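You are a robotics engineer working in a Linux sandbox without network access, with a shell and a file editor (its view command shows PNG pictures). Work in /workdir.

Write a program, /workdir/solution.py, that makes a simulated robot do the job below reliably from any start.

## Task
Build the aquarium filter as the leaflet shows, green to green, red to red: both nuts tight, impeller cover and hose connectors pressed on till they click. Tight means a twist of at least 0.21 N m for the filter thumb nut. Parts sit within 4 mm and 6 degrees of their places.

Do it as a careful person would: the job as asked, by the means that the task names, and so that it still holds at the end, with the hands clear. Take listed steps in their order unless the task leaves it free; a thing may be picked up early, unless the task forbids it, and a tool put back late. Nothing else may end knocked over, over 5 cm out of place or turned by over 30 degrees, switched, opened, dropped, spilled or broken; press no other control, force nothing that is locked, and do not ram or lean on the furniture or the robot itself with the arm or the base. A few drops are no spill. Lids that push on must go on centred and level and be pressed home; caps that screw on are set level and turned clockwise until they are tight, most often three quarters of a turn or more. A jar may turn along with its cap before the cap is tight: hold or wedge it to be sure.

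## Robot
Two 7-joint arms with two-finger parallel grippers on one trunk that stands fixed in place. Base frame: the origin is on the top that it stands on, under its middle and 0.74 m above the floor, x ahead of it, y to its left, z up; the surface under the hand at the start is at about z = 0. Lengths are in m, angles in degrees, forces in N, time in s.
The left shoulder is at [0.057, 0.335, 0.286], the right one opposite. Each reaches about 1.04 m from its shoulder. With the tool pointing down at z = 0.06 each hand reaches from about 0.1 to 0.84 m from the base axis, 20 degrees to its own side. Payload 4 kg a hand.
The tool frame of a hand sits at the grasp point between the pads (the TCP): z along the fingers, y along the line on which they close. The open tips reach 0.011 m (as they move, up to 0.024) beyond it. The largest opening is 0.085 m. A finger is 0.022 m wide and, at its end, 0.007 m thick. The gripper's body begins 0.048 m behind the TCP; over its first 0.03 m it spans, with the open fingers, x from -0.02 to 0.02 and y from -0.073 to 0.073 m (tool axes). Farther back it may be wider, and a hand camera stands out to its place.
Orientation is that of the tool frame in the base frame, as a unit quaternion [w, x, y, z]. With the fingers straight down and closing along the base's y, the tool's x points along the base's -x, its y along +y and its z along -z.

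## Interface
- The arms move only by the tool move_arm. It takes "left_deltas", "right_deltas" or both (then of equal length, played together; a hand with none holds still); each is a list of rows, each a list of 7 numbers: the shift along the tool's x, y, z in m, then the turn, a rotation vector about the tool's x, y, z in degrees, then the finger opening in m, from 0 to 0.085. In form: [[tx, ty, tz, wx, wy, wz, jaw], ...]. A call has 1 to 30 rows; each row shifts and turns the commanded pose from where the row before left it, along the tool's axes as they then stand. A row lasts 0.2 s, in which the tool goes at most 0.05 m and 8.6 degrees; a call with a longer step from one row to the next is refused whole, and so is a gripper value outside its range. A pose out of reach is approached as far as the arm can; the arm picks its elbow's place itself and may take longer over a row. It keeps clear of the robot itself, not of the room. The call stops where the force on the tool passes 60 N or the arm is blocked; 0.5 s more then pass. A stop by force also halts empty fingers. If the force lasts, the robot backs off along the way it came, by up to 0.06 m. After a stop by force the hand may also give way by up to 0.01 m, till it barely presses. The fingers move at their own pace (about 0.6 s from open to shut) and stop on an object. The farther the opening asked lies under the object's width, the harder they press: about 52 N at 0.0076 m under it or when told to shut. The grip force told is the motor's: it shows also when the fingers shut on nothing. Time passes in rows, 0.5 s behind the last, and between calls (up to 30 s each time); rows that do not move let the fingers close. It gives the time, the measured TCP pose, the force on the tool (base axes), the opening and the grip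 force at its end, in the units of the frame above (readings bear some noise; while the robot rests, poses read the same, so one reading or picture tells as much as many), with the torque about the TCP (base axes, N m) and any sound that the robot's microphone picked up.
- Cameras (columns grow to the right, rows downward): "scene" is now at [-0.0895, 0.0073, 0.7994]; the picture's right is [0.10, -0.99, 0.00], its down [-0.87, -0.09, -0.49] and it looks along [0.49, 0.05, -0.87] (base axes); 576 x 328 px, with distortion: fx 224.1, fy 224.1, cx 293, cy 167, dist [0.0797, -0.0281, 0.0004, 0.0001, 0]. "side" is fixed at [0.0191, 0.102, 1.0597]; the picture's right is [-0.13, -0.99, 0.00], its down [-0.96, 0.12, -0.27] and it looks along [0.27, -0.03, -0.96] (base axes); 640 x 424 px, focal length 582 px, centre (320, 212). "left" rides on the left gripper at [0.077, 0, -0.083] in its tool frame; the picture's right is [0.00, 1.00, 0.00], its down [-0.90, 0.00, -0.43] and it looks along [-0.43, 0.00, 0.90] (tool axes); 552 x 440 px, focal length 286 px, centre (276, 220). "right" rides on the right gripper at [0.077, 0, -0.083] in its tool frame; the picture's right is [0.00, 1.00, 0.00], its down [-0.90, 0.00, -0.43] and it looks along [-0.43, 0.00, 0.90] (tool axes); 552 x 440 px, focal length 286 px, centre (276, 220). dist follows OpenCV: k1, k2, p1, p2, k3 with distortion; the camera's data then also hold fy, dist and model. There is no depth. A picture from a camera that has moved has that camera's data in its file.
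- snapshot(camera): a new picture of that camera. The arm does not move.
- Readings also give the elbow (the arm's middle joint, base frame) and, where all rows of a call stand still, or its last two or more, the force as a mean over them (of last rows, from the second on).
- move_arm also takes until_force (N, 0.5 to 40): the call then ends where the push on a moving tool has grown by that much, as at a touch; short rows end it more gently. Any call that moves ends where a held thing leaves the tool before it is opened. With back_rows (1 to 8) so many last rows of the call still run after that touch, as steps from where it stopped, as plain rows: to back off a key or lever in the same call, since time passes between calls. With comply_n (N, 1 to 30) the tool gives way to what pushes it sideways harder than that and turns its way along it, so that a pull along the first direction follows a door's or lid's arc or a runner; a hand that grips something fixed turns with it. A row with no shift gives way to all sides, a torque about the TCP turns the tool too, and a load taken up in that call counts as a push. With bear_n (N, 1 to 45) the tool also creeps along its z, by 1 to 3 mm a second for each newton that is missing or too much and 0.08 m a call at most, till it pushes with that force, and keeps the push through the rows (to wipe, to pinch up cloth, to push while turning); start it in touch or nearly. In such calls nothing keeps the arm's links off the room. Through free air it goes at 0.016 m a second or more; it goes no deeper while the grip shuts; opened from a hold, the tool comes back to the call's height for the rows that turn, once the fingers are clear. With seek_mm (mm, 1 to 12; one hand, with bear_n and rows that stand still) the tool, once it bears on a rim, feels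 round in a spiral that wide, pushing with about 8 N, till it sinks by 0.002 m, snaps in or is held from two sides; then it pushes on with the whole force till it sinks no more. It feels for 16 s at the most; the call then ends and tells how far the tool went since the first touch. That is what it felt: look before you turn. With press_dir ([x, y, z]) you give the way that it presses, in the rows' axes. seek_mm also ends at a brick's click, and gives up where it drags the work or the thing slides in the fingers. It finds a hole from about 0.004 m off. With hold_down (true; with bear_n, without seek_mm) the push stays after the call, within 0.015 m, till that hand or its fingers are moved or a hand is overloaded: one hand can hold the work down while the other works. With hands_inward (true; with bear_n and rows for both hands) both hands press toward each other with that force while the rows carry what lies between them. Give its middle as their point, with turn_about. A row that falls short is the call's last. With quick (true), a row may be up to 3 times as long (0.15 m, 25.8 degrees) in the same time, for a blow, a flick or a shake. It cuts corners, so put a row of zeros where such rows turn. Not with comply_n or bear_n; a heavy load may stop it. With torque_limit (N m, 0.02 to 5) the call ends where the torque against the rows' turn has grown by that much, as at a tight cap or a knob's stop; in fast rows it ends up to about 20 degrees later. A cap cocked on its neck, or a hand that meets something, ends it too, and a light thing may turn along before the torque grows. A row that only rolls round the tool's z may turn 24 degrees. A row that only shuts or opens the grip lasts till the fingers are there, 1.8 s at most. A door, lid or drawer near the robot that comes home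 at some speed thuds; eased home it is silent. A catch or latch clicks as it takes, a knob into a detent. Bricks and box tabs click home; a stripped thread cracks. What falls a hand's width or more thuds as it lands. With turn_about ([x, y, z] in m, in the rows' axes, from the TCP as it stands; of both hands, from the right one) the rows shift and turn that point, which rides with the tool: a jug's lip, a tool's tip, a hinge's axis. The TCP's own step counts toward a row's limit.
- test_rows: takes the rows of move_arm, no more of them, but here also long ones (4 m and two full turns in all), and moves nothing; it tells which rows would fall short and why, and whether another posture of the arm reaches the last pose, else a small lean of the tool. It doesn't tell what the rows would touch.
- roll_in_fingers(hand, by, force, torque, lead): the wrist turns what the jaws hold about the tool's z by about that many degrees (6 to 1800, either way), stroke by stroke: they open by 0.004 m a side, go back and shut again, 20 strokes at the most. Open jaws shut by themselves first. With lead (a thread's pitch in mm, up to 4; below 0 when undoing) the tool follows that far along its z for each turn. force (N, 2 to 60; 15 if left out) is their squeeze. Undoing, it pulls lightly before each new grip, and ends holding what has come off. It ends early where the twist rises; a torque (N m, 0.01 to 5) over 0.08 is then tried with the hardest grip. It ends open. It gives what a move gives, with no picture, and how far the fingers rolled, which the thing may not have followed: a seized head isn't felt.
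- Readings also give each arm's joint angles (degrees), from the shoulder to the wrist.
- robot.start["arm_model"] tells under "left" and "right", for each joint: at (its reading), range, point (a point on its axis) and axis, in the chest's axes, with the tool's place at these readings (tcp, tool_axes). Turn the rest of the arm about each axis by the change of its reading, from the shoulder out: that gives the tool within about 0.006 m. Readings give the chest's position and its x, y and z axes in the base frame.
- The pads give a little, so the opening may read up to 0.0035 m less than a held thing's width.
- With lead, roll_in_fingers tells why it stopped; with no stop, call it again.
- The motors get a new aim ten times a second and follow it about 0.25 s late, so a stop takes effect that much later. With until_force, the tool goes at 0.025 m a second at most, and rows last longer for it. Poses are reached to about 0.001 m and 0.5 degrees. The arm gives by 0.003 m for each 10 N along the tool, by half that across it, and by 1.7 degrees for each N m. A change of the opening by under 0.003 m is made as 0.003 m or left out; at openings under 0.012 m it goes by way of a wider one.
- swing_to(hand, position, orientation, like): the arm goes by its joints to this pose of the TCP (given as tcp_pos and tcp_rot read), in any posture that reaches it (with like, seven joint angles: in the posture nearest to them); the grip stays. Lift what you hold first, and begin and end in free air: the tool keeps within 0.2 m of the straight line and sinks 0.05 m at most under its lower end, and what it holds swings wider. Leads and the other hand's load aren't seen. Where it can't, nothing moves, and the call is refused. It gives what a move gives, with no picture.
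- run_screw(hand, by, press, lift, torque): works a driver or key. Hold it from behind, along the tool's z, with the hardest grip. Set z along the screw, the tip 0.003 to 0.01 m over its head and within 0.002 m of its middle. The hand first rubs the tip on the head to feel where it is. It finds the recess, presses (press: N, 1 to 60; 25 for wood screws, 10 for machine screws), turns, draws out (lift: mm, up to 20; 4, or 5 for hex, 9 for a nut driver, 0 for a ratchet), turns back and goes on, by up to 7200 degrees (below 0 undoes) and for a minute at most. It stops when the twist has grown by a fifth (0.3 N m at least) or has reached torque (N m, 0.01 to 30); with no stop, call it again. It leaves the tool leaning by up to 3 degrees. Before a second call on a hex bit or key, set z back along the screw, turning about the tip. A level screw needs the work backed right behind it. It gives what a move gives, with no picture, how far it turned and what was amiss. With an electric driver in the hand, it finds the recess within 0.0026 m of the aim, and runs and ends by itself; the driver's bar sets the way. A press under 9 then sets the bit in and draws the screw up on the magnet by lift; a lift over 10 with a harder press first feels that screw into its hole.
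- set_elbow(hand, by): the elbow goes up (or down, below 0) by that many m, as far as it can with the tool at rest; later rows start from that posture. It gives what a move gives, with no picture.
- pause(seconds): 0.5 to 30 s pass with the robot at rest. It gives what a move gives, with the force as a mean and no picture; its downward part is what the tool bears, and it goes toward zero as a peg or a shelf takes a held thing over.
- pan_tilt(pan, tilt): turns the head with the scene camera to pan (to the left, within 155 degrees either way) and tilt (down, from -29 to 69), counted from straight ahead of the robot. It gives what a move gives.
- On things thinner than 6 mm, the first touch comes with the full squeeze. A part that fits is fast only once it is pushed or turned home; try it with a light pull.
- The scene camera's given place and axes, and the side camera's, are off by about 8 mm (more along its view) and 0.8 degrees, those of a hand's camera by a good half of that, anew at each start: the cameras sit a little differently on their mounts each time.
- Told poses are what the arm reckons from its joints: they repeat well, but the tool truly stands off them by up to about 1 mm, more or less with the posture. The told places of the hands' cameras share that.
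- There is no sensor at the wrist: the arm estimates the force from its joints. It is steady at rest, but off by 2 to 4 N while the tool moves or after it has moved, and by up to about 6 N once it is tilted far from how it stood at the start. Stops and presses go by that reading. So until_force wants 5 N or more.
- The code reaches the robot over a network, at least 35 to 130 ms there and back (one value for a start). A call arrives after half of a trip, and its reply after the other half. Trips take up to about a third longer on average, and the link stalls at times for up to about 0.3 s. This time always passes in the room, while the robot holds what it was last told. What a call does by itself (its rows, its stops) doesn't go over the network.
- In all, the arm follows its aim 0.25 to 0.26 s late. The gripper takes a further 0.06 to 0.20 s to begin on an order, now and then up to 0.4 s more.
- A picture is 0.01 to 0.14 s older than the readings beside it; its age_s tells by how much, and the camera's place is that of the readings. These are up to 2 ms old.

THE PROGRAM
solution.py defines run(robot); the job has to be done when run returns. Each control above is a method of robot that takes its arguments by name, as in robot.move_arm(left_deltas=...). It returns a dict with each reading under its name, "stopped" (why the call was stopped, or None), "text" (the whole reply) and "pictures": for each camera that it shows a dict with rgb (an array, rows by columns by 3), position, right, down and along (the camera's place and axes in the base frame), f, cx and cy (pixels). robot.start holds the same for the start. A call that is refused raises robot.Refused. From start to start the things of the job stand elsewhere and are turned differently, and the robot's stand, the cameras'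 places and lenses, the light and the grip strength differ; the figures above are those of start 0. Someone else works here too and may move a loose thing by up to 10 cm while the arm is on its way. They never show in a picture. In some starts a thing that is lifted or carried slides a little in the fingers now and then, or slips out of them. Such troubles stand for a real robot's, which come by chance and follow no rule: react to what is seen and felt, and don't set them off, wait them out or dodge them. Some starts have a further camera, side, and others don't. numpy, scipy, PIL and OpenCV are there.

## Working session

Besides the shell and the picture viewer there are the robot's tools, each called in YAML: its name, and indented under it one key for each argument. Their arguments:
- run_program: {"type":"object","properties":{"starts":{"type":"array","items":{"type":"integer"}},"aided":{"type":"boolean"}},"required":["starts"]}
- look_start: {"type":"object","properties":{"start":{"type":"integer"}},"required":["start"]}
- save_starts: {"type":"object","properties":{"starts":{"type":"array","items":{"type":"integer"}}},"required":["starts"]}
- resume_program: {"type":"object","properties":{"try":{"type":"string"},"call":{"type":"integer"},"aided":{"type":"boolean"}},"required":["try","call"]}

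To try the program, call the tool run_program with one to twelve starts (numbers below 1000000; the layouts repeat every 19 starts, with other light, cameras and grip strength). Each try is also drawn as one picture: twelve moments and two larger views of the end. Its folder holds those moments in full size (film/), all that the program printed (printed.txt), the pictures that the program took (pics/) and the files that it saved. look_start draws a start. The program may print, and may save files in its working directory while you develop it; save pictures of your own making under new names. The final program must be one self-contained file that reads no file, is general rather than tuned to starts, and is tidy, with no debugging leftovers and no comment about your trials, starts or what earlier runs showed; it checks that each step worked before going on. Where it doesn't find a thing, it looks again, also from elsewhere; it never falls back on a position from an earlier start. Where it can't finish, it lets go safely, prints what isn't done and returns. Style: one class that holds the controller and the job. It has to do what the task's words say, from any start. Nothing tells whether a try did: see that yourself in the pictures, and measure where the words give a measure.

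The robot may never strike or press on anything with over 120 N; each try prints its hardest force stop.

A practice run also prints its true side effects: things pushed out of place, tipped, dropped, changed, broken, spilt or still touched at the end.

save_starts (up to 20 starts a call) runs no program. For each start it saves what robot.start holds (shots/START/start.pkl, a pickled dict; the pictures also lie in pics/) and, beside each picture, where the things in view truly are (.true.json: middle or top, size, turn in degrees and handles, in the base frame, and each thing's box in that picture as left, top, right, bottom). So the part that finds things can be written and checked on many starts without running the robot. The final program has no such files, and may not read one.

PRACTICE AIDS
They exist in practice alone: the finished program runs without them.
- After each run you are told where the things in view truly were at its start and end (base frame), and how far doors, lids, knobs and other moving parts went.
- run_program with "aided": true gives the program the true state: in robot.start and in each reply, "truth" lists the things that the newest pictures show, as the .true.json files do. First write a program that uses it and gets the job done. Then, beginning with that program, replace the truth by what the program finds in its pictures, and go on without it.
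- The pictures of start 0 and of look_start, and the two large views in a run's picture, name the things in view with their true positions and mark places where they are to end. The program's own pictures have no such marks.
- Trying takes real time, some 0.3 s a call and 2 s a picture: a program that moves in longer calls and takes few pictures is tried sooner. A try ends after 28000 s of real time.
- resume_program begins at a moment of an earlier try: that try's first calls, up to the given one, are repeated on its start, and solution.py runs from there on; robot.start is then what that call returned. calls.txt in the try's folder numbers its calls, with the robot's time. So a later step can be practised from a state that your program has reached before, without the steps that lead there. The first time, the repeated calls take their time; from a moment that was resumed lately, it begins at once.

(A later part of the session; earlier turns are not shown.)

```bash
cd /workdir && cat src/e_arm.py src/f_parts.py
```

```text
# ---------------------------------------------------------------- arm kinematics

def spins(axis, degrees):
    """Rotation matrices about one axis for an array of angles."""
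    cross = np.cross(np.eye(3), axis)
    radians = np.radians(degrees)[..., None, None]
    return np.eye(3) + np.sin(radians) * cross + (1 - np.cos(radians)) * (cross @ cross)


def arm_chain(model, chest):
    """The told arm model, stretched out to zero joint angles."""
    back, axes, points = np.eye(4), [], []
    for axis, point, reading in zip(model['axis'], model['point'], model['at']):
        axes.append(back[:3, :3] @ axis / np.linalg.norm(axis))
        points.append(carry(back, np.add(point, chest)))
        back = pose(*points[-1]) @ turn(axes[-1], -reading) @ pose(*-points[-1]) @ back
    tool = back @ pose(*np.add(model['tcp'], chest), np.transpose(model['tool_axes']))
    return Record(axes=np.array(axes), points=np.array(points), tool=tool, limits=np.array(model['range']))


def forward(chain, joints):
    """Tool poses and the places of the joints for an array of joint angles."""
    rotation = np.eye(3)
    places = [np.broadcast_to(chain.points[0], joints.shape[:-1] + (3,))]
    for k, link in enumerate(np.diff(np.r_[chain.points, [chain.tool[:3, 3]]], axis=0)):
        rotation = rotation @ spins(chain.axes[k], joints[..., k])
        places.append(places[-1] + rotation @ link)
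    tools = np.zeros(joints.shape[:-1] + (4, 4))
    tools[..., :3, :3], tools[..., :3, 3], tools[..., 3, 3] = rotation @ chain.tool[:3, :3], places[-1], 1
    return tools, np.stack(places[:-1], -2)


def postures(chain, tools):
    """Joint angles for each tool pose, each swing of the elbow and both bends of the shoulder.

    Also gives how many degrees each posture keeps from the joints' limits (below zero: out of reach).
    """
    tools = np.asarray(tools)[:, None]
    shoulder = np.r_[chain.points[0, :2], chain.points[1, 2]]
    upper, lower, hand = np.diff(np.r_[chain.points[1::2, 2], chain.tool[2, 3]])
    swing, bend = np.radians(ELBOW_SWINGS)[:, None], np.repeat((1, -1), len(ELBOW_SWINGS) // 2)
    aim = tools[..., :3, 3] + 0 * swing
    for _ in range(3):
        line = aim - hand * tools[..., :3, 2] - shoulder
        reach = np.linalg.norm(line, axis=-1, keepdims=True)
        unit = line / reach
        side = np.cross(unit, Z)
        side /= np.linalg.norm(side, axis=-1, keepdims=True) + 1e-9
        lean = np.clip((upper ** 2 + reach ** 2 - lower ** 2) / (2 * upper * reach), -1, 1)
        elbow = lean * unit + np.sqrt(1 - lean ** 2) * (np.cos(swing) * np.cross(side, unit) + np.sin(swing) * side)
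        rotation, joints = np.eye(3), []
        for k, way, sign in ((0, elbow, bend), (2, line - upper * elbow, 1), (4, tools[..., :3, 2], 1)):
            way = (way[..., None, :] @ rotation)[..., 0, :]
            fall = np.cross(chain.axes[k + 1], Z)
            joints.append(np.degrees(np.arctan2(sign * (way @ np.cross(chain.axes[k], fall)), sign * (way @ fall))))
            joints.append(sign * np.degrees(np.arctan2(np.hypot(way[..., 0], way[..., 1]), way[..., 2])))
            rotation = rotation @ spins(chain.axes[k], joints[-2]) @ spins(chain.axes[k + 1], joints[-1])
        way = (tools[..., None, :3, 0] @ rotation)[..., 0, :]
        joints.append(np.degrees(np.arctan2(way @ np.cross(chain.axes[6], chain.tool[:3, 0]), way @ chain.tool[:3, 0])))
        joints = np.stack(joints, -1)
        miss = tools[..., :3, 3] - forward(chain, joints)[0][..., :3, 3]
        aim = aim + miss
    room = np.minimum(joints - chain.limits[:, 0], chain.limits[:, 1] - joints)
    room[..., 3] = np.minimum(room[..., 3], joints[..., 3] - 20)
    return joints, np.where(np.linalg.norm(miss, axis=-1) < 0.01, room.min(-1), -1)


# ---------------------------------------------------------------- the parts and their places

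def grips(width, tip, squeeze, leans, yaws=(0,), fits=True, base=LEVEL):
    """Ways to hold a part, each with the tool's pose in the part's frame.

    The fingers close on the width, by squeeze more than that, and reach down to the height tip over the base (all in
    mm). They lean about the line on which they close. With a grip that fits, the part can go into the filter.
    """
    made = []
    for yaw, lean in itertools.product(yaws, sorted({sign * lean for lean in leans for sign in (1, -1)})):
        corner = BITE * abs(math.cos(math.radians(lean))) + 11 * MM * abs(math.sin(math.radians(lean)))
        pinch = base @ turn(Z, yaw) @ pose(z=tip * MM + corner) @ turn(Y, lean)
        made.append(Record(frame=pinch @ pose(z=fingertip(width * MM) - BITE) @ DOWN, width=width * MM,
                           squeeze=squeeze * MM, lean=abs(lean), fits=fits, rough=False))
    return made


def rough_grips(part):
    """Grips from all round on a part however it lies. It may shift in them, so they only serve to move it."""
    made = []
    for yaw in range(0, 180, 15):
        points = carry(turn(Z, -yaw) @ part.frame, part.sort.skin)
        low, high = points.min(0), points.max(0)
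        base = inverse(part.frame) @ turn(Z, yaw) @ pose(*(low + high)[:2] / 2, max(low[2], high[2] - 0.03))
        width = round((high - low)[1] / MM)
        if width * MM < OPEN - 0.008:
            made += grips(width, 3, width, (0, 20, 40), (0, 180), False, base)
    return [Record(**{**vars(grip), 'rough': True}) for grip in made]


def overturned(middle):
    return pose(z=2 * middle[2]) @ turn(Y, 180)


def kind(form, colours, marks=(), tilts=(LEVEL,), yaws=(0,), holds=(), entry=0):
    """A sort of part: how it looks, how it can lie, and how it is held.

    Marks are colours with the shapes that show them. Turned by the yaws it looks the same, and a plain box does so
    upside down too. Entry is how far (mm) over its seat it first meets the filter.
    """
    rim = np.concatenate([outline(solid, 0.002)[:, 0] for solid in form.solids])
    middle, upright = (rim.min(0) + rim.max(0)) / 2, [turn(Z, yaw) for yaw in yaws]
    twins = upright + [twin @ overturned(middle) for twin in upright if len(form.solids) == 1]
    rests = [pose(*-carry(tilt, middle)[:2], -carry(tilt, rim)[:, 2].min()) @ tilt for tilt in tilts]
    return Record(form=form, skin=skin(form), middle=middle, size=np.linalg.norm((rim - middle), axis=1).max(),
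                  colours=colours, marks=[(shown, skin(mark)) for shown, mark in ((colours, form), *marks)], rests=rests,
                  upright=upright, twins=twins, round=len(yaws) > 6, grips=holds, entry=entry * MM)


def with_part(sort, part, seat):
    """The filter's kind once a part sits in it."""
    added = [Record(**{**vars(solid), 'frame': seat @ solid.frame}) for solid in part.form.solids]
    return kind(shape(*sort.form.solids, *added, step=3), sort.colours)


def medium(form, colours, thickness, squeeze):
    return kind(form, colours, tilts=(LEVEL, turn(Y, 90), turn(X, 90)), yaws=(0, 180), entry=90,
                holds=grips(78.7, 70, squeeze, (0, 15, 30, 45)) + grips(78.7, 60, squeeze, (60, 90), fits=False)
                + grips(thickness, 65, min(squeeze, 10), (0, 30, 45, 60, 90), [90], False))


def lid_grips():
    """The lid would hide the case from a camera that leans over it, so such grips only serve to move it."""
    holds = grips(43, 38, 7, (0, 15, 30, 45), (90, 270))
    for grip in holds:
        grip.fits = grip.frame[2, 0] < 0.01
    return holds


def connector(colours, mark):
    by_barbs, by_socket = grips(15, 26, 6, [0]), grips(23.6, 1.5, 4, (20, 40, 50, 60, 80, 100, 120), fits=False)
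    by_ends = grips(48, -6, 4, (0, 15), (90, 270), False, pose(z=24 * MM) @ turn(Y, 90))
    return kind(CONNECTOR, colours, [(mark, CONNECTOR)], (LEVEL, turn(Y, 101)), ALL_ROUND, by_barbs + by_socket + by_ends, 11)


ALL_ROUND = range(0, 360, 30)
TUMBLING = (20, 35, 45, 55, 75, 90, 105, 120, 135)
KINDS = {
    'case': kind(CASE, PALE | DARK | ORANGE | BLUE | RED | GREEN,
                 holds=[grip for y in (-43, 43) for grip in grips(4, 52, 4, (0, 20), (0, 180), False, pose(-25 * MM, y * MM))]),
    'lid': kind(LID, DARK | RED | GREEN, [(RED, shape(drum((36, 38), 16, 58))), (GREEN, shape(drum((36, 38), 16, -58)))],
                (LEVEL, turn(X, 90), turn(X, -90)), holds=lid_grips(), entry=50),
    'carbon cartridge': medium(CARBON, ORANGE, 30.4, 3),
    'blue foam': medium(FOAM, BLUE, 38.8, 20),
    'black foam': medium(FOAM, DARK, 38.8, 20),
    'stand': kind(STAND, TEAL | PALE | DARK, [(TEAL, shape(block((5, 65), 48, (0, 5))))]),
    'grid': kind(GRID, PALE | DARK, tilts=[turn(Y, 90)], yaws=(0, 180), holds=grips(80, 70, 3, (0, 15, 30, 45)), entry=64),
    'cover': kind(COVER, PALE, tilts=[turn(Y, tilt) for tilt in (0, 90, 138, 180)], yaws=ALL_ROUND, entry=15,
                  holds=grips(16, 21.5, 6, [0]) + grips(44, 1.5, 4, TUMBLING, fits=False)),
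    'nut': kind(NUT, PALE, tilts=[turn(Y, tilt) for tilt in (0, 90, 180)], yaws=ALL_ROUND, entry=14,
                holds=grips(27, 4, 4, [0]) + grips(27, 1.5, 4, TUMBLING, fits=False)),
    'impeller': kind(IMPELLER, YELLOW | DARK, [(YELLOW, shape(drum((28, 43), 12)))],
                     [turn(Y, tilt) for tilt in (0, 76, 180)], range(0, 360, 60),
                     grips(26, 36, 2.5, [0]) + grips(28, 20, 5, TUMBLING, fits=False)
                     + grips(14, 1.5, 4, (75, 90, 105), fits=False), entry=36),
    'red connector': connector(RED | ORANGE, RED),
    'green connector': connector(GREEN, GREEN),
}
STAND_SLOTS = (pose(-5 * MM, 0, 5 * MM), pose(-50 * MM, 0, 5 * MM))
LEAFLET = [('impeller', 71, 32.5), ('cover', 71, 60.5), ('grid', 1.4, 6), ('grid', -52.3, 6), ('carbon cartridge', 24, 6),
           ('blue foam', -25.4, 6), ('black foam', -79, 6), ('lid', 0, 70), ('nut', 110, 106), ('nut', -110, 106),
           ('red connector', 58, 106.7), ('green connector', -58, 106.7)]


def near_by(sort, frame, views, shift):
    """Fits a standing part that should be within the shift of a pose, but may have been pushed farther."""
    close = match(sort, frame, views, play(sort, frame, shift, 0.0006))
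    starts = [pose(*0.012 * np.array(step)) @ frame for step in itertools.product((-1, 0, 1), repeat=2)]
    rough = max((match(sort, start, views, play(sort, start, 0.005), 24) for start in starts), key=lambda found: found.worth)
    far = match(sort, rough.frame, views, play(sort, rough.frame, 0.001, 0.0006))
    return far if far.worth > close.worth + 0.05 and far.count > 0.8 * close.count else close


def in_fingers(load, views, slides, swivels):
    """Fits a held part, starting from slides along the fingers and swivels between them; small changes are preferred."""
    sort, tool = load.part.sort, views[0].tool
    if sort.form is FOAM:
        half = np.where(np.abs(load.hold[1, :3]) > 0.7, views[0].gap / 2, FOAM.halves[0]) / MM
        sort = Record(**{**vars(sort), 'form': shape(block(*half, pose(*sort.middle)), step=3)})
    pinch, fits = pose(z=fingertip(load.grip.width) - BITE), []
    before = inverse(pinch) @ load.hold
    for slide, swivel in itertools.product(slides, swivels):
        start = pose(z=slide) @ turn(Y, swivel) @ before
        freedom = np.diag([0.002, 0.0002, 0.002, *np.radians([0.3, 2.5, 0.5])]) @ adjoint(inverse(start)).T
        found = fit(sort.form, tool @ pinch @ start, views, freedom, 14)
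        shift, turned = gap_between(tool @ pinch, found.frame @ inverse(before))
        found.fill = fill(sort, found.frame, views)
        found.worth = found.score + (found.fill - halo(sort, found.frame, views)) / 3 - 3 * shift - turned / 250
        fits.append(found)
    return max(fits, key=lambda found: found.worth)


def in_seat(sort, seat, views):
    """Fits a part at all heights at which it can stick over its seat; the seat itself is preferred."""
    fits = []
    for height in np.arange(0, sort.entry + 0.008, 0.005):
        start = raised(seat, height)
        fits.append(match(sort, start, views, play(sort, start, 0.0004 if sort.round else 0.001, 0.0012), 8))
        fits[-1].worth -= 0.1 * (fits[-1].frame[2, 3] > seat[2, 3] + 0.003)
    return best_of(fits)


def raised(frame, height):
    return pose(z=height) @ frame


def at_height(frame, height):
    return raised(frame, height - frame[2, 3])


def beads(points, radius):
    """Balls (x, y, z, radius) strung closely along a line through the points."""
    string = np.concatenate([np.linspace(a, b, 2 + int(np.linalg.norm(np.subtract(b, a)) / 0.02))
                             for a, b in itertools.pairwise(points)])
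    return np.c_[string, np.full(len(string), radius)]


def balls_on(part):
    return np.pad(carry(part.frame, part.sort.skin), ((0, 0), (0, 1)))


def mast(pan):
    """Balls that fill the mast: its foot, the plate on that, and the leaning pole, which turn with the head."""
    plate, pole = carry(turn(Z, pan), [[(-0.11, 0, 0.1), (0.055, 0, 0.1)], [(0, 0, 0.1), (-0.12, 0, 0.8)]])
    return np.r_[beads([0 * Z, 0.03 * Z], 0.049), beads([0.05 * Z, 0.08 * Z], 0.038), beads(plate, 0.028), beads(pole, 0.025)]


def clearance(form, frames, balls):
    """How far the shape keeps from the balls, at each of its poses."""
    if not len(frames):
        return np.zeros(0)
    swept = np.concatenate([carry(frame, form.corners) for frame in frames])
    for axis in (1, 0, 2):
        balls = balls[abs(balls[:, axis] - np.clip(balls[:, axis], swept[:, axis].min(), swept[:, axis].max())) < balls[:, 3] + 0.04]
    low, high, gaps = form.corners.min(0), form.corners.max(0), []
    for frame in frames:
        local = carry(inverse(frame), balls[:, :3])
        near = (np.maximum(low - local, local - high).max(1) - balls[:, 3]) < 0.04
        gaps.append((distance(form, local[near]) - balls[near, 3]).min(initial=0.04))
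    return np.array(gaps)


def map_cells(points):
    """Rows and columns of the table's map under the points."""
    cells = np.clip((points[..., :2] - MAP_CORNER) / CELL, 0, np.subtract(MAP_SIZE, 1)).astype(int)
    return cells[..., 1], cells[..., 0]


def relief(balls, berth):
    """Map of how high the balls reach within a berth round each cell."""
    tops = np.zeros(MAP_SIZE[::-1], np.float32)
    np.maximum.at(tops, map_cells(balls), balls[:, 2] + balls[:, 3])
    return cv2.dilate(tops, cv2.getStructuringElement(cv2.MORPH_ELLIPSE, (2 * round(berth / CELL) + 1,) * 2))


def arc(start, goal, bulge, yaw):
    """Poses at height zero on a bulging way from one pose to another, turning by the yaw about the vertical."""
    way = (goal - start)[:2, 3]
    aside = bulge * np.array([-way[1], way[0]]) / (np.linalg.norm(way) + 1e-9)
    facing = pose(rotation=start[:3, :3])
    tipping = twist_of(inverse(turn(Z, yaw) @ facing) @ pose(rotation=goal[:3, :3]))
    count = int(np.clip(max((np.linalg.norm(way) + abs(bulge)) / 0.022, gap_between(start, goal)[1] / 7, abs(yaw) / 7), 2, 26))
    return [pose(*start[:2, 3] + share * way + 4 * share * (1 - share) * aside) @ turn(Z, share * yaw) @ facing
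            @ nudge(share * tipping) for share in np.linspace(0, 1, count + 1)]


def lowest(form, frame):
    return carry(frame, form.corners)[:, 2].min()


def points_down(tool):
    """Whether a tool pose reaches down steeply enough, with its fingers closing along a level line."""
    return tool[2, 2] < -0.42 and abs(tool[2, 1]) < 0.25
```

```bash
cd /workdir && cat src/g_builder.py src/h_seeing.py
```

```text
# ---------------------------------------------------------------- the robot and its job

class FilterBuilder:
    """Drives the two arms and builds the filter. A setback raises RuntimeError, and the step is tried again."""

    def __init__(self, robot):
        self.robot, self.reading = robot, robot.start
        self.chains = {hand: arm_chain(robot.start['arm_model'][hand], robot.start['chest position']) for hand in HANDS}
        self.aims = {hand: self.tool(hand) for hand in HANDS}
        self.jaw = {hand: OPEN for hand in HANDS}
        self.cameras = {}
        self.hand, self.load = 'right', None
        self.parts = [Record(name=name, sort=sort, frame=None, lost=True, fast=False, rolled=0)
                      for name, sort in KINDS.items() for _ in range(2 if name in ('grid', 'nut') else 1)]
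        self.filter = self.parts[0]
        self.clutter = np.zeros((0, 4))
        self.spots = np.zeros((0, 2))
        self.bodies = {hand: self.body(hand) for hand in HANDS}
        self.failed, self.shunned, self.searches = [], [], 0

    # ------------------------------------------------------------ controller

    @staticmethod
    def expect(condition, trouble):
        if not condition:
            raise RuntimeError(trouble)

    def call(self, control, **arguments):
        self.reading = getattr(self.robot, control)(**arguments)
        if self.load and self.load.part.name in SNAP_ON:
            self.load.part.fast |= any(word in str(self.reading.get('heard')) for word in ('snap', 'click'))
        return self.reading['stopped']

    def tool(self, hand=None):
        hand = hand or self.hand
        w, x, y, z = self.reading[hand + '_tcp_rot']
        return pose(*self.reading[hand + '_tcp_pos'], Rotation.from_quat([x, y, z, w]).as_matrix())

    def joints(self, hand):
        return np.array(self.reading[hand + '_joint angles'])

    def felt(self, name):
        return self.reading[f'{self.hand}_{name}']

    @property
    def aim(self):
        """The commanded pose of the working hand, which the rows of its next call start from."""
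        return self.aims[self.hand]

    @property
    def held(self):
        """The load, if it is in the working hand."""
        return self.load if self.load and self.load.hand == self.hand else None

    def follow(self, goal):
        shift, turned = gap_between(goal, self.tool())
        self.aims[self.hand] = goal if shift < 0.0025 and turned < 1.2 else self.tool()

    def glide(self, goal, pace=0.035, via=(), **options):
        """Moves the tool straight to the goal, by the pace (m) a row at most; tells why it stopped short, if it did."""
        start, rows = self.aim, []
        for here, there in itertools.pairwise([start, *via, goal]):
            shift, turned = gap_between(here, there)
            rows += rows_between(here, there, max(1, math.ceil(max(shift / pace, turned / 7.5) - 1e-6)), self.jaw[self.hand])
        for first in range(0, len(rows), 30):
            stopped = self.call('move_arm', **{self.hand + '_deltas': rows[first:first + 30]}, **options)
            if 'left the tool' in str(stopped) and self.grasps() and not via:
                self.aims[self.hand] = self.tool()
                return self.glide(goal, pace, **options)
            if stopped:
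                twist, got = twist_of(inverse(start) @ goal), (inverse(start) @ self.tool())[:3, 3]
                goal = start @ nudge(twist * (got @ twist[:3]) / (twist[:3] @ twist[:3] + 1e-12))
                break
        self.follow(goal)
        return stopped

    def can_pass(self, poses):
        """Whether the arm can lead the tool through the poses from where it is."""
        rows = [rows_between(here, there, 1, self.jaw[self.hand])[0] for here, there in itertools.pairwise([self.aim, *poses])]
        return 'short' not in self.robot.test_rows(**{self.hand + '_deltas': rows})['text']

    def move(self, goal, pace=0.035):
        """Moves all the way, and downward with care. After a press the arm's aim lies under the tool, hence the second go."""
        guard = {'until_force': 12} if goal[2, 3] < self.aim[2, 3] - 0.005 else {}
        for _ in range(2):
            stopped = self.glide(goal, pace, **guard)
            self.expect(not stopped, stopped)
            if gap_between(goal, self.tool())[0] < 0.004:
                return
        raise RuntimeError('the hand fell short')

    def feel(self, goal, pace, force):
        """Moves till the push has grown by the force; tells whether it met something."""
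        stopped = self.glide(goal, pace, until_force=force)
        self.expect('left the tool' not in str(stopped), stopped)
        return bool(stopped)

    def bear(self, force, shift=(0, 0), **options):
        """Pushes straight down with a force for a while, after a level shift."""
        jaw = self.jaw[self.hand]
        rows = rows_between(self.aim, pose(*shift) @ self.aim, 1, jaw) + rows_between(LEVEL, LEVEL, 4, jaw)
        self.call('move_arm', **{self.hand + '_deltas': rows}, bear_n=force, press_dir=(-Z @ self.aim[:3, :3]).tolist(),
                  **options)
        self.aims[self.hand] = self.tool()

    def ease(self):
        """Takes back a push that the arm still keeps up."""
        for _ in range(3):
            if self.felt('wrist_force')[2] > 5:
                self.glide(raised(self.aim, self.felt('wrist_force')[2] * GIVE))

    def set_jaw(self, gap):
        self.jaw[self.hand] = float(np.clip(gap, 0, OPEN))
        self.glide(self.aim)

    def grasps(self):
        return self.felt('finger_force') > 1.5 and self.felt('finger_gap') > 0.002

    def swing(self, joints, splits):
        """Swings to a posture, halving a refused way so many times at most; tells whether the arm got there."""
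        goal = forward(self.chains[self.hand], joints)[0]
        x, y, z, w = Rotation.from_matrix(goal[:3, :3]).as_quat().tolist()
        try:
            stopped = self.call('swing_to', hand=self.hand, position=goal[:3, 3].tolist(), orientation=[w, x, y, z],
                                like=joints.tolist())
        except self.robot.Refused:
            halfway = (self.joints(self.hand) + joints) / 2
            return splits > 0 and self.swing(halfway, splits - 1) and self.swing(joints, splits - 1)
        self.follow(goal)
        self.expect(not stopped, stopped)
        return True

    # ------------------------------------------------------------ keeping clear

    def frame_balls(self):
        """Balls that fill the mast and the arms' pedestals."""
        pedestals = [beads([chain.points[0] * (1, 1, 0), chain.points[1]], 0.052) for chain in self.chains.values()]
        return np.concatenate([mast(self.reading['head pan, tilt'][0]), *pedestals])

    def body(self, hand):
        """Balls that fill the robot's frame and the other arm where it is parked."""
        other = self.chains[OTHER[hand]]
        joints, room = postures(other, [PARKING[OTHER[hand]]])
        tool, places = forward(other, joints[0, room[0].argmax()])
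        return np.r_[self.frame_balls(), beads([*places[1::2], tool[:3, 3]], 0.052)]

    def standing(self, but=None):
        """The parts whose places are known, save the one in the hand."""
        return [part for part in self.parts if not part.lost and part is not but and not (self.load and part is self.load.part)]

    def things(self, but=None):
        """Balls that stand for all that is on the table; the filter counts even while it is out of sight."""
        parts = self.standing(but)
        if self.filter.lost and self.filter.frame is not None:
            parts.append(self.filter)
        return np.concatenate([self.clutter, *map(balls_on, parts)])

    def stances(self, hand, goals, rise):
        """For each goal and posture, the joint angles so far over it and how awkward it is to go down from there."""
        joints, room = postures(self.chains[hand], [raised(goal, height) for goal in goals for height in (0, rise)])
        links = forward(self.chains[hand], joints)[1][..., 3:6:2, :]
        forearm = np.linspace(links[..., 0, :], links[..., 1, :], 5)
        body = self.bodies[hand][np.linalg.norm(self.bodies[hand][:, :2] - self.chains[hand].points[0, :2], axis=1) > 0.02]
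        apart = (cdist(forearm.reshape(-1, 3), body[:, :3]) - body[:, 3]).min(1).reshape(forearm.shape[:-1]).min(0)
        cost = (np.where(room > 3, np.maximum(25 - room, 0) / 10, np.inf) + np.abs(ELBOW_SWINGS) / 60
                + np.abs(joints[..., [0, 2, 6]]).sum(-1) / 400 + np.maximum(0.11 - apart, 0) * 60)
        return joints[1::2], cost.reshape(len(goals), 2, -1).max(1)

    def easiest(self, hand, goals, gap, but=None):
        """Cost and number of the tool pose that is easiest to go down to with this opening."""
        numbers = [k for k, goal in enumerate(goals) if points_down(goal)]
        best = (np.inf, None)
        if numbers:
            costs = self.stances(hand, [goals[k] for k in numbers], 0.16)[1].min(1)
            whole, balls = gripper(gap, True), np.r_[self.things(but), self.bodies[hand] + (0, 0, 0, BODY_MARGIN)]
            for cost, k in sorted(zip(costs, numbers)):
                if cost + 1 < best[0] and lowest(whole, goals[k]) > 0:
                    room = clearance(whole, [raised(goals[k], height) for height in (0, 0.02, 0.05, 0.1, 0.17)], balls).min()
                    if room > 0.0007:
                        best = min(best, (cost + 0.02 / min(room, 0.02), k))
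        return best

    def travel(self, hand, goal):
        """Gets the other arm out of the way and brings the hand straight over the goal."""
        self.park(OTHER[hand])
        self.hand = hand
        self.cross(goal)

    def park(self, hand):
        if gap_between(self.tool(hand), PARKING[hand])[0] > 0.02:
            self.hand = hand
            self.cross(PARKING[hand])

    def swept(self):
        """The shapes that move with the working hand, each with its pose on the tool."""
        load = [(self.load.part.sort.form, self.load.hold)] if self.held else []
        return [(gripper(self.jaw[self.hand], True), LEVEL), *load]

    def keeps_off_robot(self, path):
        """Whether hand and load keep clear of the robot on a way, or at least as clear as at its ends."""
        rooms = (clearance(form, path @ hold, self.bodies[self.hand]) for form, hold in self.swept())
        return all(room.min() > min(0.02, room[0], room[-1]) - MM for room in rooms)

    def passes(self, joints):
        """Whether a swing to a posture keeps hand and load off the table, all that stands on it, and the robot."""
        path, balls = forward(self.chains[self.hand], np.linspace(self.joints(self.hand), joints, 30))[0], self.things()
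        return all(min(lowest(form, frame) for frame in path @ hold) > 0.07
                   and clearance(form, path @ hold, balls[balls[:, 2] > 0.04]).min() > 0.03
                   for form, hold in self.swept()) and self.keeps_off_robot(path)

    def vault(self, goal, splits=0):
        """Rises and swings over the goal, in the easiest posture that a clear way leads to; tells whether one did."""
        for height in TRAVEL_HEIGHT + np.arange(5) * 0.04:
            if self.aim[2, 3] < height - 0.002:
                stopped = self.glide(at_height(self.aim, height))
                self.expect(not stopped, stopped)
            (ends,), (cost,) = self.stances(self.hand, [goal], max(0, height - goal[2, 3]))
            cost = cost + np.abs(ends - self.joints(self.hand)).sum(1) / 600
            for k in np.argsort(cost)[:min(4, np.isfinite(cost).sum())]:
                if self.passes(ends[k]) and self.swing(ends[k], splits):
                    return True
        return False

    def routes(self, goal):
        """Ways to a pose straight over the goal that follow the heights of what stands below, the lowest and shortest first.

        Loose parts get a wide berth, as someone may have moved them since they were seen.
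        """
        loose = [balls_on(part) for part in self.standing(self.filter) if part.sort.grips]
        tops = np.maximum(relief(self.things(), 0.028), relief(np.concatenate([np.zeros((0, 4)), *loose]), 0.1))
        tops += 0.02 if self.held and self.held.sure else 0.08
        points = np.concatenate([carry(hold, np.r_[form.corners, skin(form, 0.015)]) for form, hold in self.swept()])
        least = (heading(goal[:3, 1]) - heading(self.aim[:3, 1]) + 180) % 360 - 180
        yaws, routes = [yaw for yaw in (least - 360, least, least + 360) if abs(yaw) < 330], []
        for yaw, bulge in itertools.product(yaws, (0, 0.08, -0.08, 0.2, -0.2, 0.35, -0.35)):
            flat = arc(self.aim, goal, bulge, yaw)
            swept = np.array([carry(frame, points) for frame in flat])
            heights = ndimage.maximum_filter1d((tops[map_cells(swept)] - swept[..., 2]).max(1), 3)
            heights[-1] = max(heights[-1], goal[2, 3])
            for floor in (0, TRAVEL_HEIGHT):
                route = np.array([raised(frame, max(height, floor)) for frame, height in zip(flat, heights)])
                places = np.array([self.aim, *route, goal])[:, :3, 3]
                steps = np.linalg.norm(np.diff(places, axis=0), axis=1)
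                routes.append((steps @ (0.05 + (places[1:, 2] + places[:-1, 2]) / 2) + abs(yaw) / 1e4, route))
        return [route for _, route in sorted(routes, key=lambda pair: pair[0])]

    def convey(self, goal):
        """Glides over the goal by the best route that keeps off the robot and that the arm can go; tells whether one did."""
        for route in self.routes(goal):
            if self.keeps_off_robot(route) and self.can_pass([*route, goal]):
                stopped = self.glide(route[-1], 0.025, list(route[:-1]))
                self.expect(not stopped, stopped)
                return gap_between(route[-1], self.tool())[0] < 0.01
        return False

    def cross(self, goal):
        """Brings the hand straight over the goal, by way of the open room ahead if need be. A load is kept low."""
        def reaches():
            first, second = (self.convey, self.vault) if self.held else (self.vault, self.convey)
            return first(goal) or second(goal) or self.vault(goal, 2)

        self.expect(reaches() or self.convey(pose(0.35 - self.aim[0, 3]) @ self.aim) and reaches(),
                    f'the {self.hand} hand finds no way')

    # ------------------------------------------------------------ seeing

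    def snap(self):
        """A picture from the working hand's camera at rest."""
        self.call('pause', seconds=0.5)
        picture = self.robot.snapshot(camera=self.hand)['pictures'][self.hand]
        axes = Rotation.from_matrix(np.transpose([picture['right'], picture['down'], picture['along']])).as_matrix()
        arms = [beads(forward(self.chains[hand], self.joints(hand))[1][1:6], 0.05) for hand in HANDS]
        return Record(hand=self.hand, image=picture['rgb'].astype(np.float32), told=pose(*picture['position'], axes),
                      focal=picture['f'], centre=np.array([picture['cx'], picture['cy']]) - 0.5, tool=self.tool(),
                      gap=self.felt('finger_gap'), body=np.concatenate([self.frame_balls(), *arms]))

    def calibrate(self, views):
        """Finds how a camera sits on its hand from the open fingers, which stand still in all its pictures."""
        told = np.mean([(inverse(view.tool) @ view.told)[:3, 3] for view in views], 0)
        blend = Record(image=np.mean([view.image for view in views], 0), frame=MOUNT, focal=views[0].focal,
                       centre=views[0].centre, hiders=[])
        freedom = MOUNT_DOUBT @ adjoint(MOUNT).T
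        rough = [fit(PADS, pose(*MOUNT[:3, 2] * along), [blend], freedom, 40) for along in np.arange(-0.021, 0.022, 0.007)]
        pads = max((fit(PADS, found.frame, [blend], 0.4 * freedom, 8) for found in rough), key=lambda found: found.score)
        return Record(told=pose(*told, MOUNT[:3, :3]), true=inverse(pads.frame) @ MOUNT, score=pads.score,
                      balance=table_balance([view.image for view in views]))

    def develop(self, view):
        """Gives a picture its true pose and its colours."""
        camera = self.cameras[view.hand]
        view.tool = view.told @ inverse(camera.told)
        view.frame = view.tool @ camera.true
        view.colours = colours_in(view.image * camera.balance)
        view.hiders = [(gripper(view.gap), view.tool)]
        if self.load and self.load.hand == view.hand:
            self.load.part.frame = view.tool @ self.load.hold
        return view

    def look(self):
        return self.develop(self.snap())

    def sight(self, view, part):
        """The view with all other parts as things that may hide this one."""
        others = [(other.sort.form, other.frame) for other in self.parts if other is not part and not other.lost]
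        return [Record(**{**vars(view), 'hiders': view.hiders + others})]

    def overview(self, view):
        """Prepares a view for a search by taking the robot and its load out of it."""
        if self.load and self.load.hand == view.hand:
            view.hiders.append((self.load.part.sort.form, view.tool @ self.load.hold))
        for form, frame in view.hiders:
            view.colours[grown(silhouette(view, form, frame), 3)] = 0
        blank_out(view, view.body)
        return view

    def tour(self, hand, goals, enough=None):
        """Pictures from those of the tool poses that the hand can get to."""
        views = []
        for goal in goals:
            if len(views) != enough and np.isfinite(self.stances(hand, [goal], 0)[1].min()):
                try:
                    self.travel(hand, goal)
                except RuntimeError:
                    continue
                views.append(self.snap())
        return views

    def survey(self):
        """Looks over the whole table with both hands, from other places each time."""
        aside = turn(Z, 137 * self.searches)[:2, 0] * 0.06 * (self.searches > 0)
        views, self.searches = [], self.searches + 1
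        for hand, side in (('right', -1), ('left', 1)):
            taken = self.tour(hand, [pose(*aside + (x, side * y), SURVEY_HEIGHT) @ turn(Z, side * yaw) @ DOWN for x, y, yaw in SURVEY])
            self.expect(len(taken) > 3, f'the {hand} hand cannot look round')
            if hand not in self.cameras:
                self.cameras[hand] = self.calibrate(taken)
            views += [self.overview(self.develop(view)) for view in taken]
        self.take_stock(views)
        if not self.missing():
            self.clutter = leftovers(views)
        if not len(self.spots):
            feet = [chain.points[0] for chain in self.chains.values()] + [part.frame[:3, 3] for part in self.standing()]
            self.spots = table_spots(views, feet)

    def missing(self):
        """The parts of the filter that were seen and have gone from there."""
        return [part for part in self.parts if part.lost and part.frame is not None and part.sort.grips]

    def take_stock(self, views):
        """Checks the parts that the views show well, and hunts for those that are missing."""
        for part in self.standing():
            if views_on(part.sort, part.frame, views)[1] > 0.8:
                sights = [self.sight(view, part)[0] for view in views]
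                part.lost = not match(part.sort, part.frame, sights, play(part.sort, part.frame, 0.002, 0.001), 6).there
        for part in self.standing():
            wipe(views, part.sort, part.frame)
        for part in self.parts:
            if part.lost:
                places = [] if part.frame is None else [part.frame]
                if part.name == 'grid':
                    places += [other.frame @ slot for other in self.standing() if other.name == 'stand' for slot in STAND_SLOTS]
                found = hunt(part.sort, views, places)
                if found:
                    part.frame, part.lost = found.frame, False
                    wipe(views, part.sort, part.frame)

    def look_round(self, place):
        """Takes stock from all sides of a place."""
        self.searches += 1
        goals = [pose(*place[:2], 0.32) @ turn(Z, yaw + 30 * self.searches) @ pose(-back) @ DOWN
                 for back in (0.04, 0.14, -0.06) for yaw in (0, 180, 90, 270)]
        views = []
        for hand in (self.hand, OTHER[self.hand]):
            views += [self.overview(self.develop(view)) for view in self.tour(hand, goals, 4 - len(views))]
        if views:
            self.take_stock(views)

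    def find(self, part):
        """Looks for a lost part where it last was, and then over the whole table."""
        if part.lost and part.frame is not None:
            self.look_round(part.frame[:3, 3])
        if part.lost:
            self.survey()
        self.expect(not part.lost, f'the {part.name} is not to be found')

    def track(self, part, view, shift):
        """Refines the pose of a part that should stand where it was last seen."""
        sights = self.sight(view, part)
        found = near_by(part.sort, part.frame, sights, shift)
        part.lost = not found.there
        self.expect(found.there, f'the {part.name} is not where it was')
        part.frame = found.frame
        if part.name == 'nut':
            other = near_by(part.sort, part.frame @ overturned(part.sort.middle), sights, shift)
            if other.worth > found.worth + 0.08:
                part.frame = other.frame
                raise RuntimeError('the nut lies the other way round')

    def check_load(self, view):
        """Finds how the part sits in the fingers, where it may have slid or swivelled."""
        load, sights = self.load, self.sight(view, self.load.part)
        self.expect(self.grasps(), f'the {load.part.name} is out of the fingers')
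        found = in_fingers(load, sights, [0], [0])
        if found.score < max(0.55, load.score - 0.08):
            found = in_fingers(load, sights, (-0.006, 0, 0.006, 0.012), range(-32, 33, 8))
        load.sure = found.score > 0.36
        self.expect(load.sure, f'the {load.part.name} is askew in the fingers')
        load.part.frame, load.hold, load.score = found.frame, inverse(view.tool) @ found.frame, found.score
```

```bash
cd /workdir && sed -n 1,260p src/i_job.py
```

```text
    # ------------------------------------------------------------ choosing grips and places

    def picks(self, part, frame, grips_to_try):
        """For each hand and grip, the easiest way to take a part that lies at this pose."""
        ways = []
        for hand, grip in itertools.product(HANDS, grips_to_try):
            frames = [frame @ twin for twin in part.sort.twins[:1 if grip.rough else None]]
            tools = [twin @ grip.frame for twin in frames]
            tools = [raised(tool, max(0, MM - lowest(gripper(grip.width), tool))) for tool in tools]
            for gap, squeezed in ((min(OPEN, grip.width + 0.018), 0), (min(OPEN, grip.width + 0.008), 4)):
                cost, k = self.easiest(hand, tools, gap, part)
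                if k is not None:
                    cost += squeezed + grip.lean / 15 * grip.fits + 0.5 * (hand != self.hand)
                    cost += 2 * sum(way.hand == hand and way.grip is grip for way in self.failed)
                    ways.append(Record(cost=cost, part=part, hand=hand, grip=grip, gap=gap, twin=part.sort.twins[k],
                                       hold=inverse(tools[k]) @ frames[k], score=0, sure=not grip.rough, entered=False, setbacks=0))
                    break
        return sorted(ways, key=lambda way: way.cost)

    def placing(self, way, frames):
        """Cost and number of the pose at which a held part is easiest to let go."""
        tools = [frame @ inverse(way.hold) for frame in frames]
        return self.easiest(way.hand, tools, min(OPEN, way.grip.width + 0.007), way.part)

    def seating(self, way, seat):
        """Cost of putting a part in with this hold, and its seat turned the easiest way."""
        seats = [seat @ twin for twin in way.part.sort.upright]
        cost, k = self.placing(way, [self.filter.frame @ raised(turned, 0.002) for turned in seats])
        return (cost, seats[k]) if way.grip.fits and k is not None else (np.inf, None)

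    def direct_way(self, part, frame, seat):
        """The easiest way to take a part so that it can go straight into the filter, if there is one."""
        ways = self.picks(part, frame, [grip for grip in part.sort.grips if grip.fits])
        costs = [way.cost + self.seating(way, seat)[0] for way in ways]
        return ways[np.argmin(costs)] if np.isfinite(costs).any() else None

    def free_spots(self, part):
        """Places on the table with room round them, the roomiest and nearest first."""
        balls = np.r_[self.things(part), self.frame_balls()]
        room = (cdist(self.spots, balls[::3, :2]) - balls[::3, 3]).min(1) - min(part.sort.size, 0.045)
        worth = np.minimum(room, 0.08) - 0.1 * np.linalg.norm(self.spots - part.frame[:2, 3], axis=1)
        chosen = []
        for k in np.argsort(-worth):
            if room[k] > 0.01 and all(np.linalg.norm(self.spots[k] - spot) > 0.05 for spot in chosen + self.shunned):
                chosen.append(self.spots[k])
        return chosen[:25]

    def roomy(self, part, frames):
        """Those of the poses at which a part keeps clear of everything else."""
        rooms = clearance(part.sort.form, frames, np.r_[self.things(part), self.frame_balls()])
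        return [frame for frame, room in zip(frames, rooms) if room > 0.008]

    def stopover(self, ways, seat):
        """One of the ways, and a pose on the table from which the part can go in, or else can be stood up."""
        part, ways = ways[0].part, [way for way in ways if way.cost < ways[0].cost + 7]
        righting = [grip for grip in part.sort.grips if points_down(grip.frame)]

        def laid(way, rest):
            tools = [rest @ twin @ inverse(way.hold) for twin in part.sort.twins]
            return [tool @ way.hold for tool in tools if points_down(tool) and lowest(gripper(way.gap, True), tool) > 0][:1]

        def leads_on(frame):
            if frame[2, 2] > 0.9:
                return self.direct_way(part, frame, seat)
            return any(way.cost < 4 and laid(way, LEVEL) for way in self.picks(part, frame, righting))

        spots = self.free_spots(part)
        for rest in part.sort.rests[:1 if part.frame[2, 2] > 0.9 else None]:
            lies = [(way, lie) for way in ways for lie in laid(way, rest)][:4]
            for spot, (way, lie) in itertools.product(spots, lies):
                frames = self.roomy(part, [pose(*spot) @ turn(Z, yaw) @ lie for yaw in ALL_ROUND])
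                for _ in range(1 if rest[2, 2] > 0.9 else 6):
                    cost, k = self.placing(way, [raised(frame, 0.003) for frame in frames])
                    if cost > 5:
                        break
                    if leads_on(frames[k]):
                        return way, frames[k]
                    del frames[k]
        raise RuntimeError(f'there is no place to set the {part.name} down')

    # ------------------------------------------------------------ taking and leaving

    def grasp(self, way):
        part, grip = way.part, way.grip
        part.frame = part.frame @ way.twin
        self.failed.append(way)

        def goal(height):
            return raised(part.frame @ inverse(way.hold), height)

        self.jaw[way.hand] = way.gap
        self.travel(way.hand, goal(0))
        for height, shift in ((0.07, 0.003), (0.025, 0.0012)):
            self.move(goal(height))
            self.track(part, self.look(), shift)
        self.move(goal(0.022))
        met = self.feel(goal(0), 0.004, 8)
        part.lost = met and gap_between(self.tool(), goal(0))[0] > 0.003
        self.expect(not part.lost, f'the fingers met something over the {part.name}')
        self.set_jaw(grip.width - grip.squeeze)
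        self.load, way.taken = way, self.aim
        self.expect(self.grasps(), f'the fingers missed the {part.name}')
        self.failed = []

    def pick(self, way):
        self.grasp(way)
        self.move(raised(self.aim, 0.03), 0.01)
        if way.sure:
            self.check_load(self.look())

    def let_go(self):
        """Opens the fingers just clear of the part and draws them up off it."""
        load, self.load = self.load, None
        load.part.frame = self.tool() @ load.hold
        self.set_jaw(max(self.felt('finger_gap'), load.grip.width) + 0.007)
        self.move(raised(self.aim, 0.03), 0.01)
        self.jaw[self.hand] = OPEN
        self.move(raised(self.aim, 0.03))

    def set_down(self, frame):
        """Puts the held part on the table; where its hold is in doubt, the hand feels its way down."""
        load = self.load
        self.shunned.append(frame[:2, 3])
        self.travel(load.hand, frame @ inverse(load.hold))
        if load.sure:
            self.move(raised(frame, 0.04) @ inverse(load.hold))
            self.check_load(self.look())
            self.move(raised(frame, 0.005) @ inverse(load.hold), 0.01)
        depth = 0.009 if load.sure else lowest(gripper(self.felt('finger_gap')), self.aim) - 0.002
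        self.feel(raised(self.aim, -depth), MM if load.sure else 0.002, 6)
        self.let_go()
        load.part.frame, load.part.lost = frame, not load.sure
        self.find(load.part)

    def unload(self):
        """Sets the held part down on a free place, as it lay when it was taken."""
        part, held = self.load.part, self.load.taken @ self.load.hold
        lie = pose(*-carry(held, part.sort.middle)[:2], -lowest(part.sort.form, held)) @ held
        for spot in self.free_spots(part):
            frames = self.roomy(part, [pose(*spot) @ turn(Z, yaw) @ lie for yaw in ALL_ROUND])
            k = self.placing(self.load, [raised(frame, 0.01) for frame in frames])[1]
            if k is not None:
                return self.set_down(frames[k])
        raise RuntimeError(f'there is no place to set the {part.name} down')

    # ------------------------------------------------------------ putting in

    def over(self, seat, height):
        """Tool pose that holds the part at a height over its seat."""
        return self.filter.frame @ raised(seat, height) @ inverse(self.load.hold)

    def height_over(self, seat):
        return (inverse(self.filter.frame @ seat) @ self.tool() @ self.load.hold)[2, 3]

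    def line_up(self, seat):
        """Brings the part close over its seat, going by pictures that show both."""
        entry = self.load.part.sort.entry
        self.travel(self.load.hand, self.over(seat, 0))
        for height in (0.035, 0.009, 0.009, 0.009, 0.009):
            self.move(self.over(seat, entry + height))
            view = self.look()
            self.check_load(view)
            self.track(self.filter, view, 0.002 if height > 0.01 else 0.001)
            shift, turned = gap_between(self.aim, self.over(seat, entry + height))
            if height < 0.01 and shift < 0.0015 and turned < 1.2:
                return self.move(self.over(seat, entry + 0.005))
        raise RuntimeError(f'the {self.load.part.name} does not keep still')

    def lower(self, seat, height, pace, force):
        """Lowers the part to a height over its seat, or till it meets something; tells whether it did."""
        way = self.height_over(seat) - height
        return way > 0 and self.feel(raised(self.aim, -way), pace, force)

    def wriggle(self):
        """Feels for the way on where the part has caught on an edge."""
        self.bear(8, seek_mm=2.5)
        self.ease()

    def enter(self, seat):
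        """Gets the part past the mouth of its seat."""
        part, self.load.entered = self.load.part, True
        self.lower(seat, part.sort.entry - 0.007, MM, 6)
        if self.height_over(seat) > part.sort.entry - 0.004:
            self.wriggle()
        self.expect(self.height_over(seat) < part.sort.entry - 0.004, f'the {part.name} catches on the rim')
        part.rolled = 0

    def slide_in(self, seat):
        """Lowers a loose part to its seat. The impeller drops the last bit, as the fingers would meet its well."""
        part = self.load.part
        for _ in range(3):
            if self.lower(seat, 0.005, 0.003, 9) and self.height_over(seat) > 0.008:
                self.wriggle()
        self.lower(seat, 0.002 if part.name == 'impeller' else -0.002, 0.0008, 6)
        self.expect(self.height_over(seat) < 0.3 * part.sort.entry, f'the {part.name} sticks')

    def press_home(self, seat):
        """Presses harder and harder till the part clicks. The arm bows outward under load, which is taken back each time."""
        part = self.load.part
        self.lower(seat, 0, MM, 6)
        centre = self.tool()[:2, 3]
        for force in (10, 15, 20, 25, 30, 35, 40, 45, 45):
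            if not part.fast:
                self.bear(force, np.clip(centre - self.tool()[:2, 3], -0.002, 0.002))
        if not part.fast:
            self.glide(raised(self.aim, -0.003), 0.0005)
        self.ease()
        self.expect(part.fast, f'the {part.name} does not click')

    def roll(self, by, torque):
        stopped = self.call('roll_in_fingers', hand=self.hand, by=by, force=15, torque=torque, lead=math.copysign(PITCH, by))
        self.aims[self.hand], self.jaw[self.hand] = self.tool(), self.felt('finger_gap')
        self.load.part.rolled += math.copysign(self.reading['fingers rolled'], by)
        return stopped

    def screw_tight(self, seat):
        """Centres the fingers on the stud and turns the nut till it is tight. One that binds early is undone."""
        nut, grip = self.load.part, self.load.grip
        self.set_jaw(grip.width + 0.008)
        centred = self.filter.frame @ raised(seat, max(0, self.height_over(seat))) @ grip.frame
        self.move(centred)
        self.load.hold = inverse(grip.frame)
        for _ in range(5):
            stopped = self.roll(1800, TIGHT)
            if stopped:
                break
        twisted = 'torque' in str(stopped)
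        nut.fast = twisted and nut.rolled > THREAD
        if not nut.fast:
            while twisted and nut.rolled > -180 and not self.roll(-900, 2 * TIGHT):
                pass
            self.set_jaw(grip.width - grip.squeeze)
            raise RuntimeError('the nut does not run down')

    def standing_in(self, part, seat):
        """How far a part's middle is from its place in the filter, and the seat turned as the part now stands."""
        sits = inverse(self.filter.frame) @ part.frame
        off = carry(sits, part.sort.middle) - carry(seat, part.sort.middle)
        return off, pose(*seat[:3, 3]) @ turn(Z, heading(sits[:3, 0]))

    def started(self, part, seat):
        """Whether a part that was let go already stands in the mouth of its seat."""
        off = self.standing_in(part, seat)[0]
        return math.hypot(*off[:2]) < 0.005 and off[2] < part.sort.entry - 0.004 and abs(part.frame[2, 2]) > 0.98

    def confirm(self, part, seat, leeway):
        """Looks whether a loose part sits in its place, by the leeway too high at most."""
        view = self.look()
        self.track(self.filter, view, 0.002)
        found = in_seat(part.sort, self.filter.frame @ seat, self.sight(view, part))
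        part.lost = found is None
        self.expect(found, f'the {part.name} is not in its place')
        part.frame = found.frame
        off = self.standing_in(part, seat)[0]
        self.expect(math.hypot(*off[:2]) < 0.0035 and off[2] < leeway and angle(part.frame[:3, 2], Z) < 5,
                    f'the {part.name} is not home')

    # ------------------------------------------------------------ the job
```

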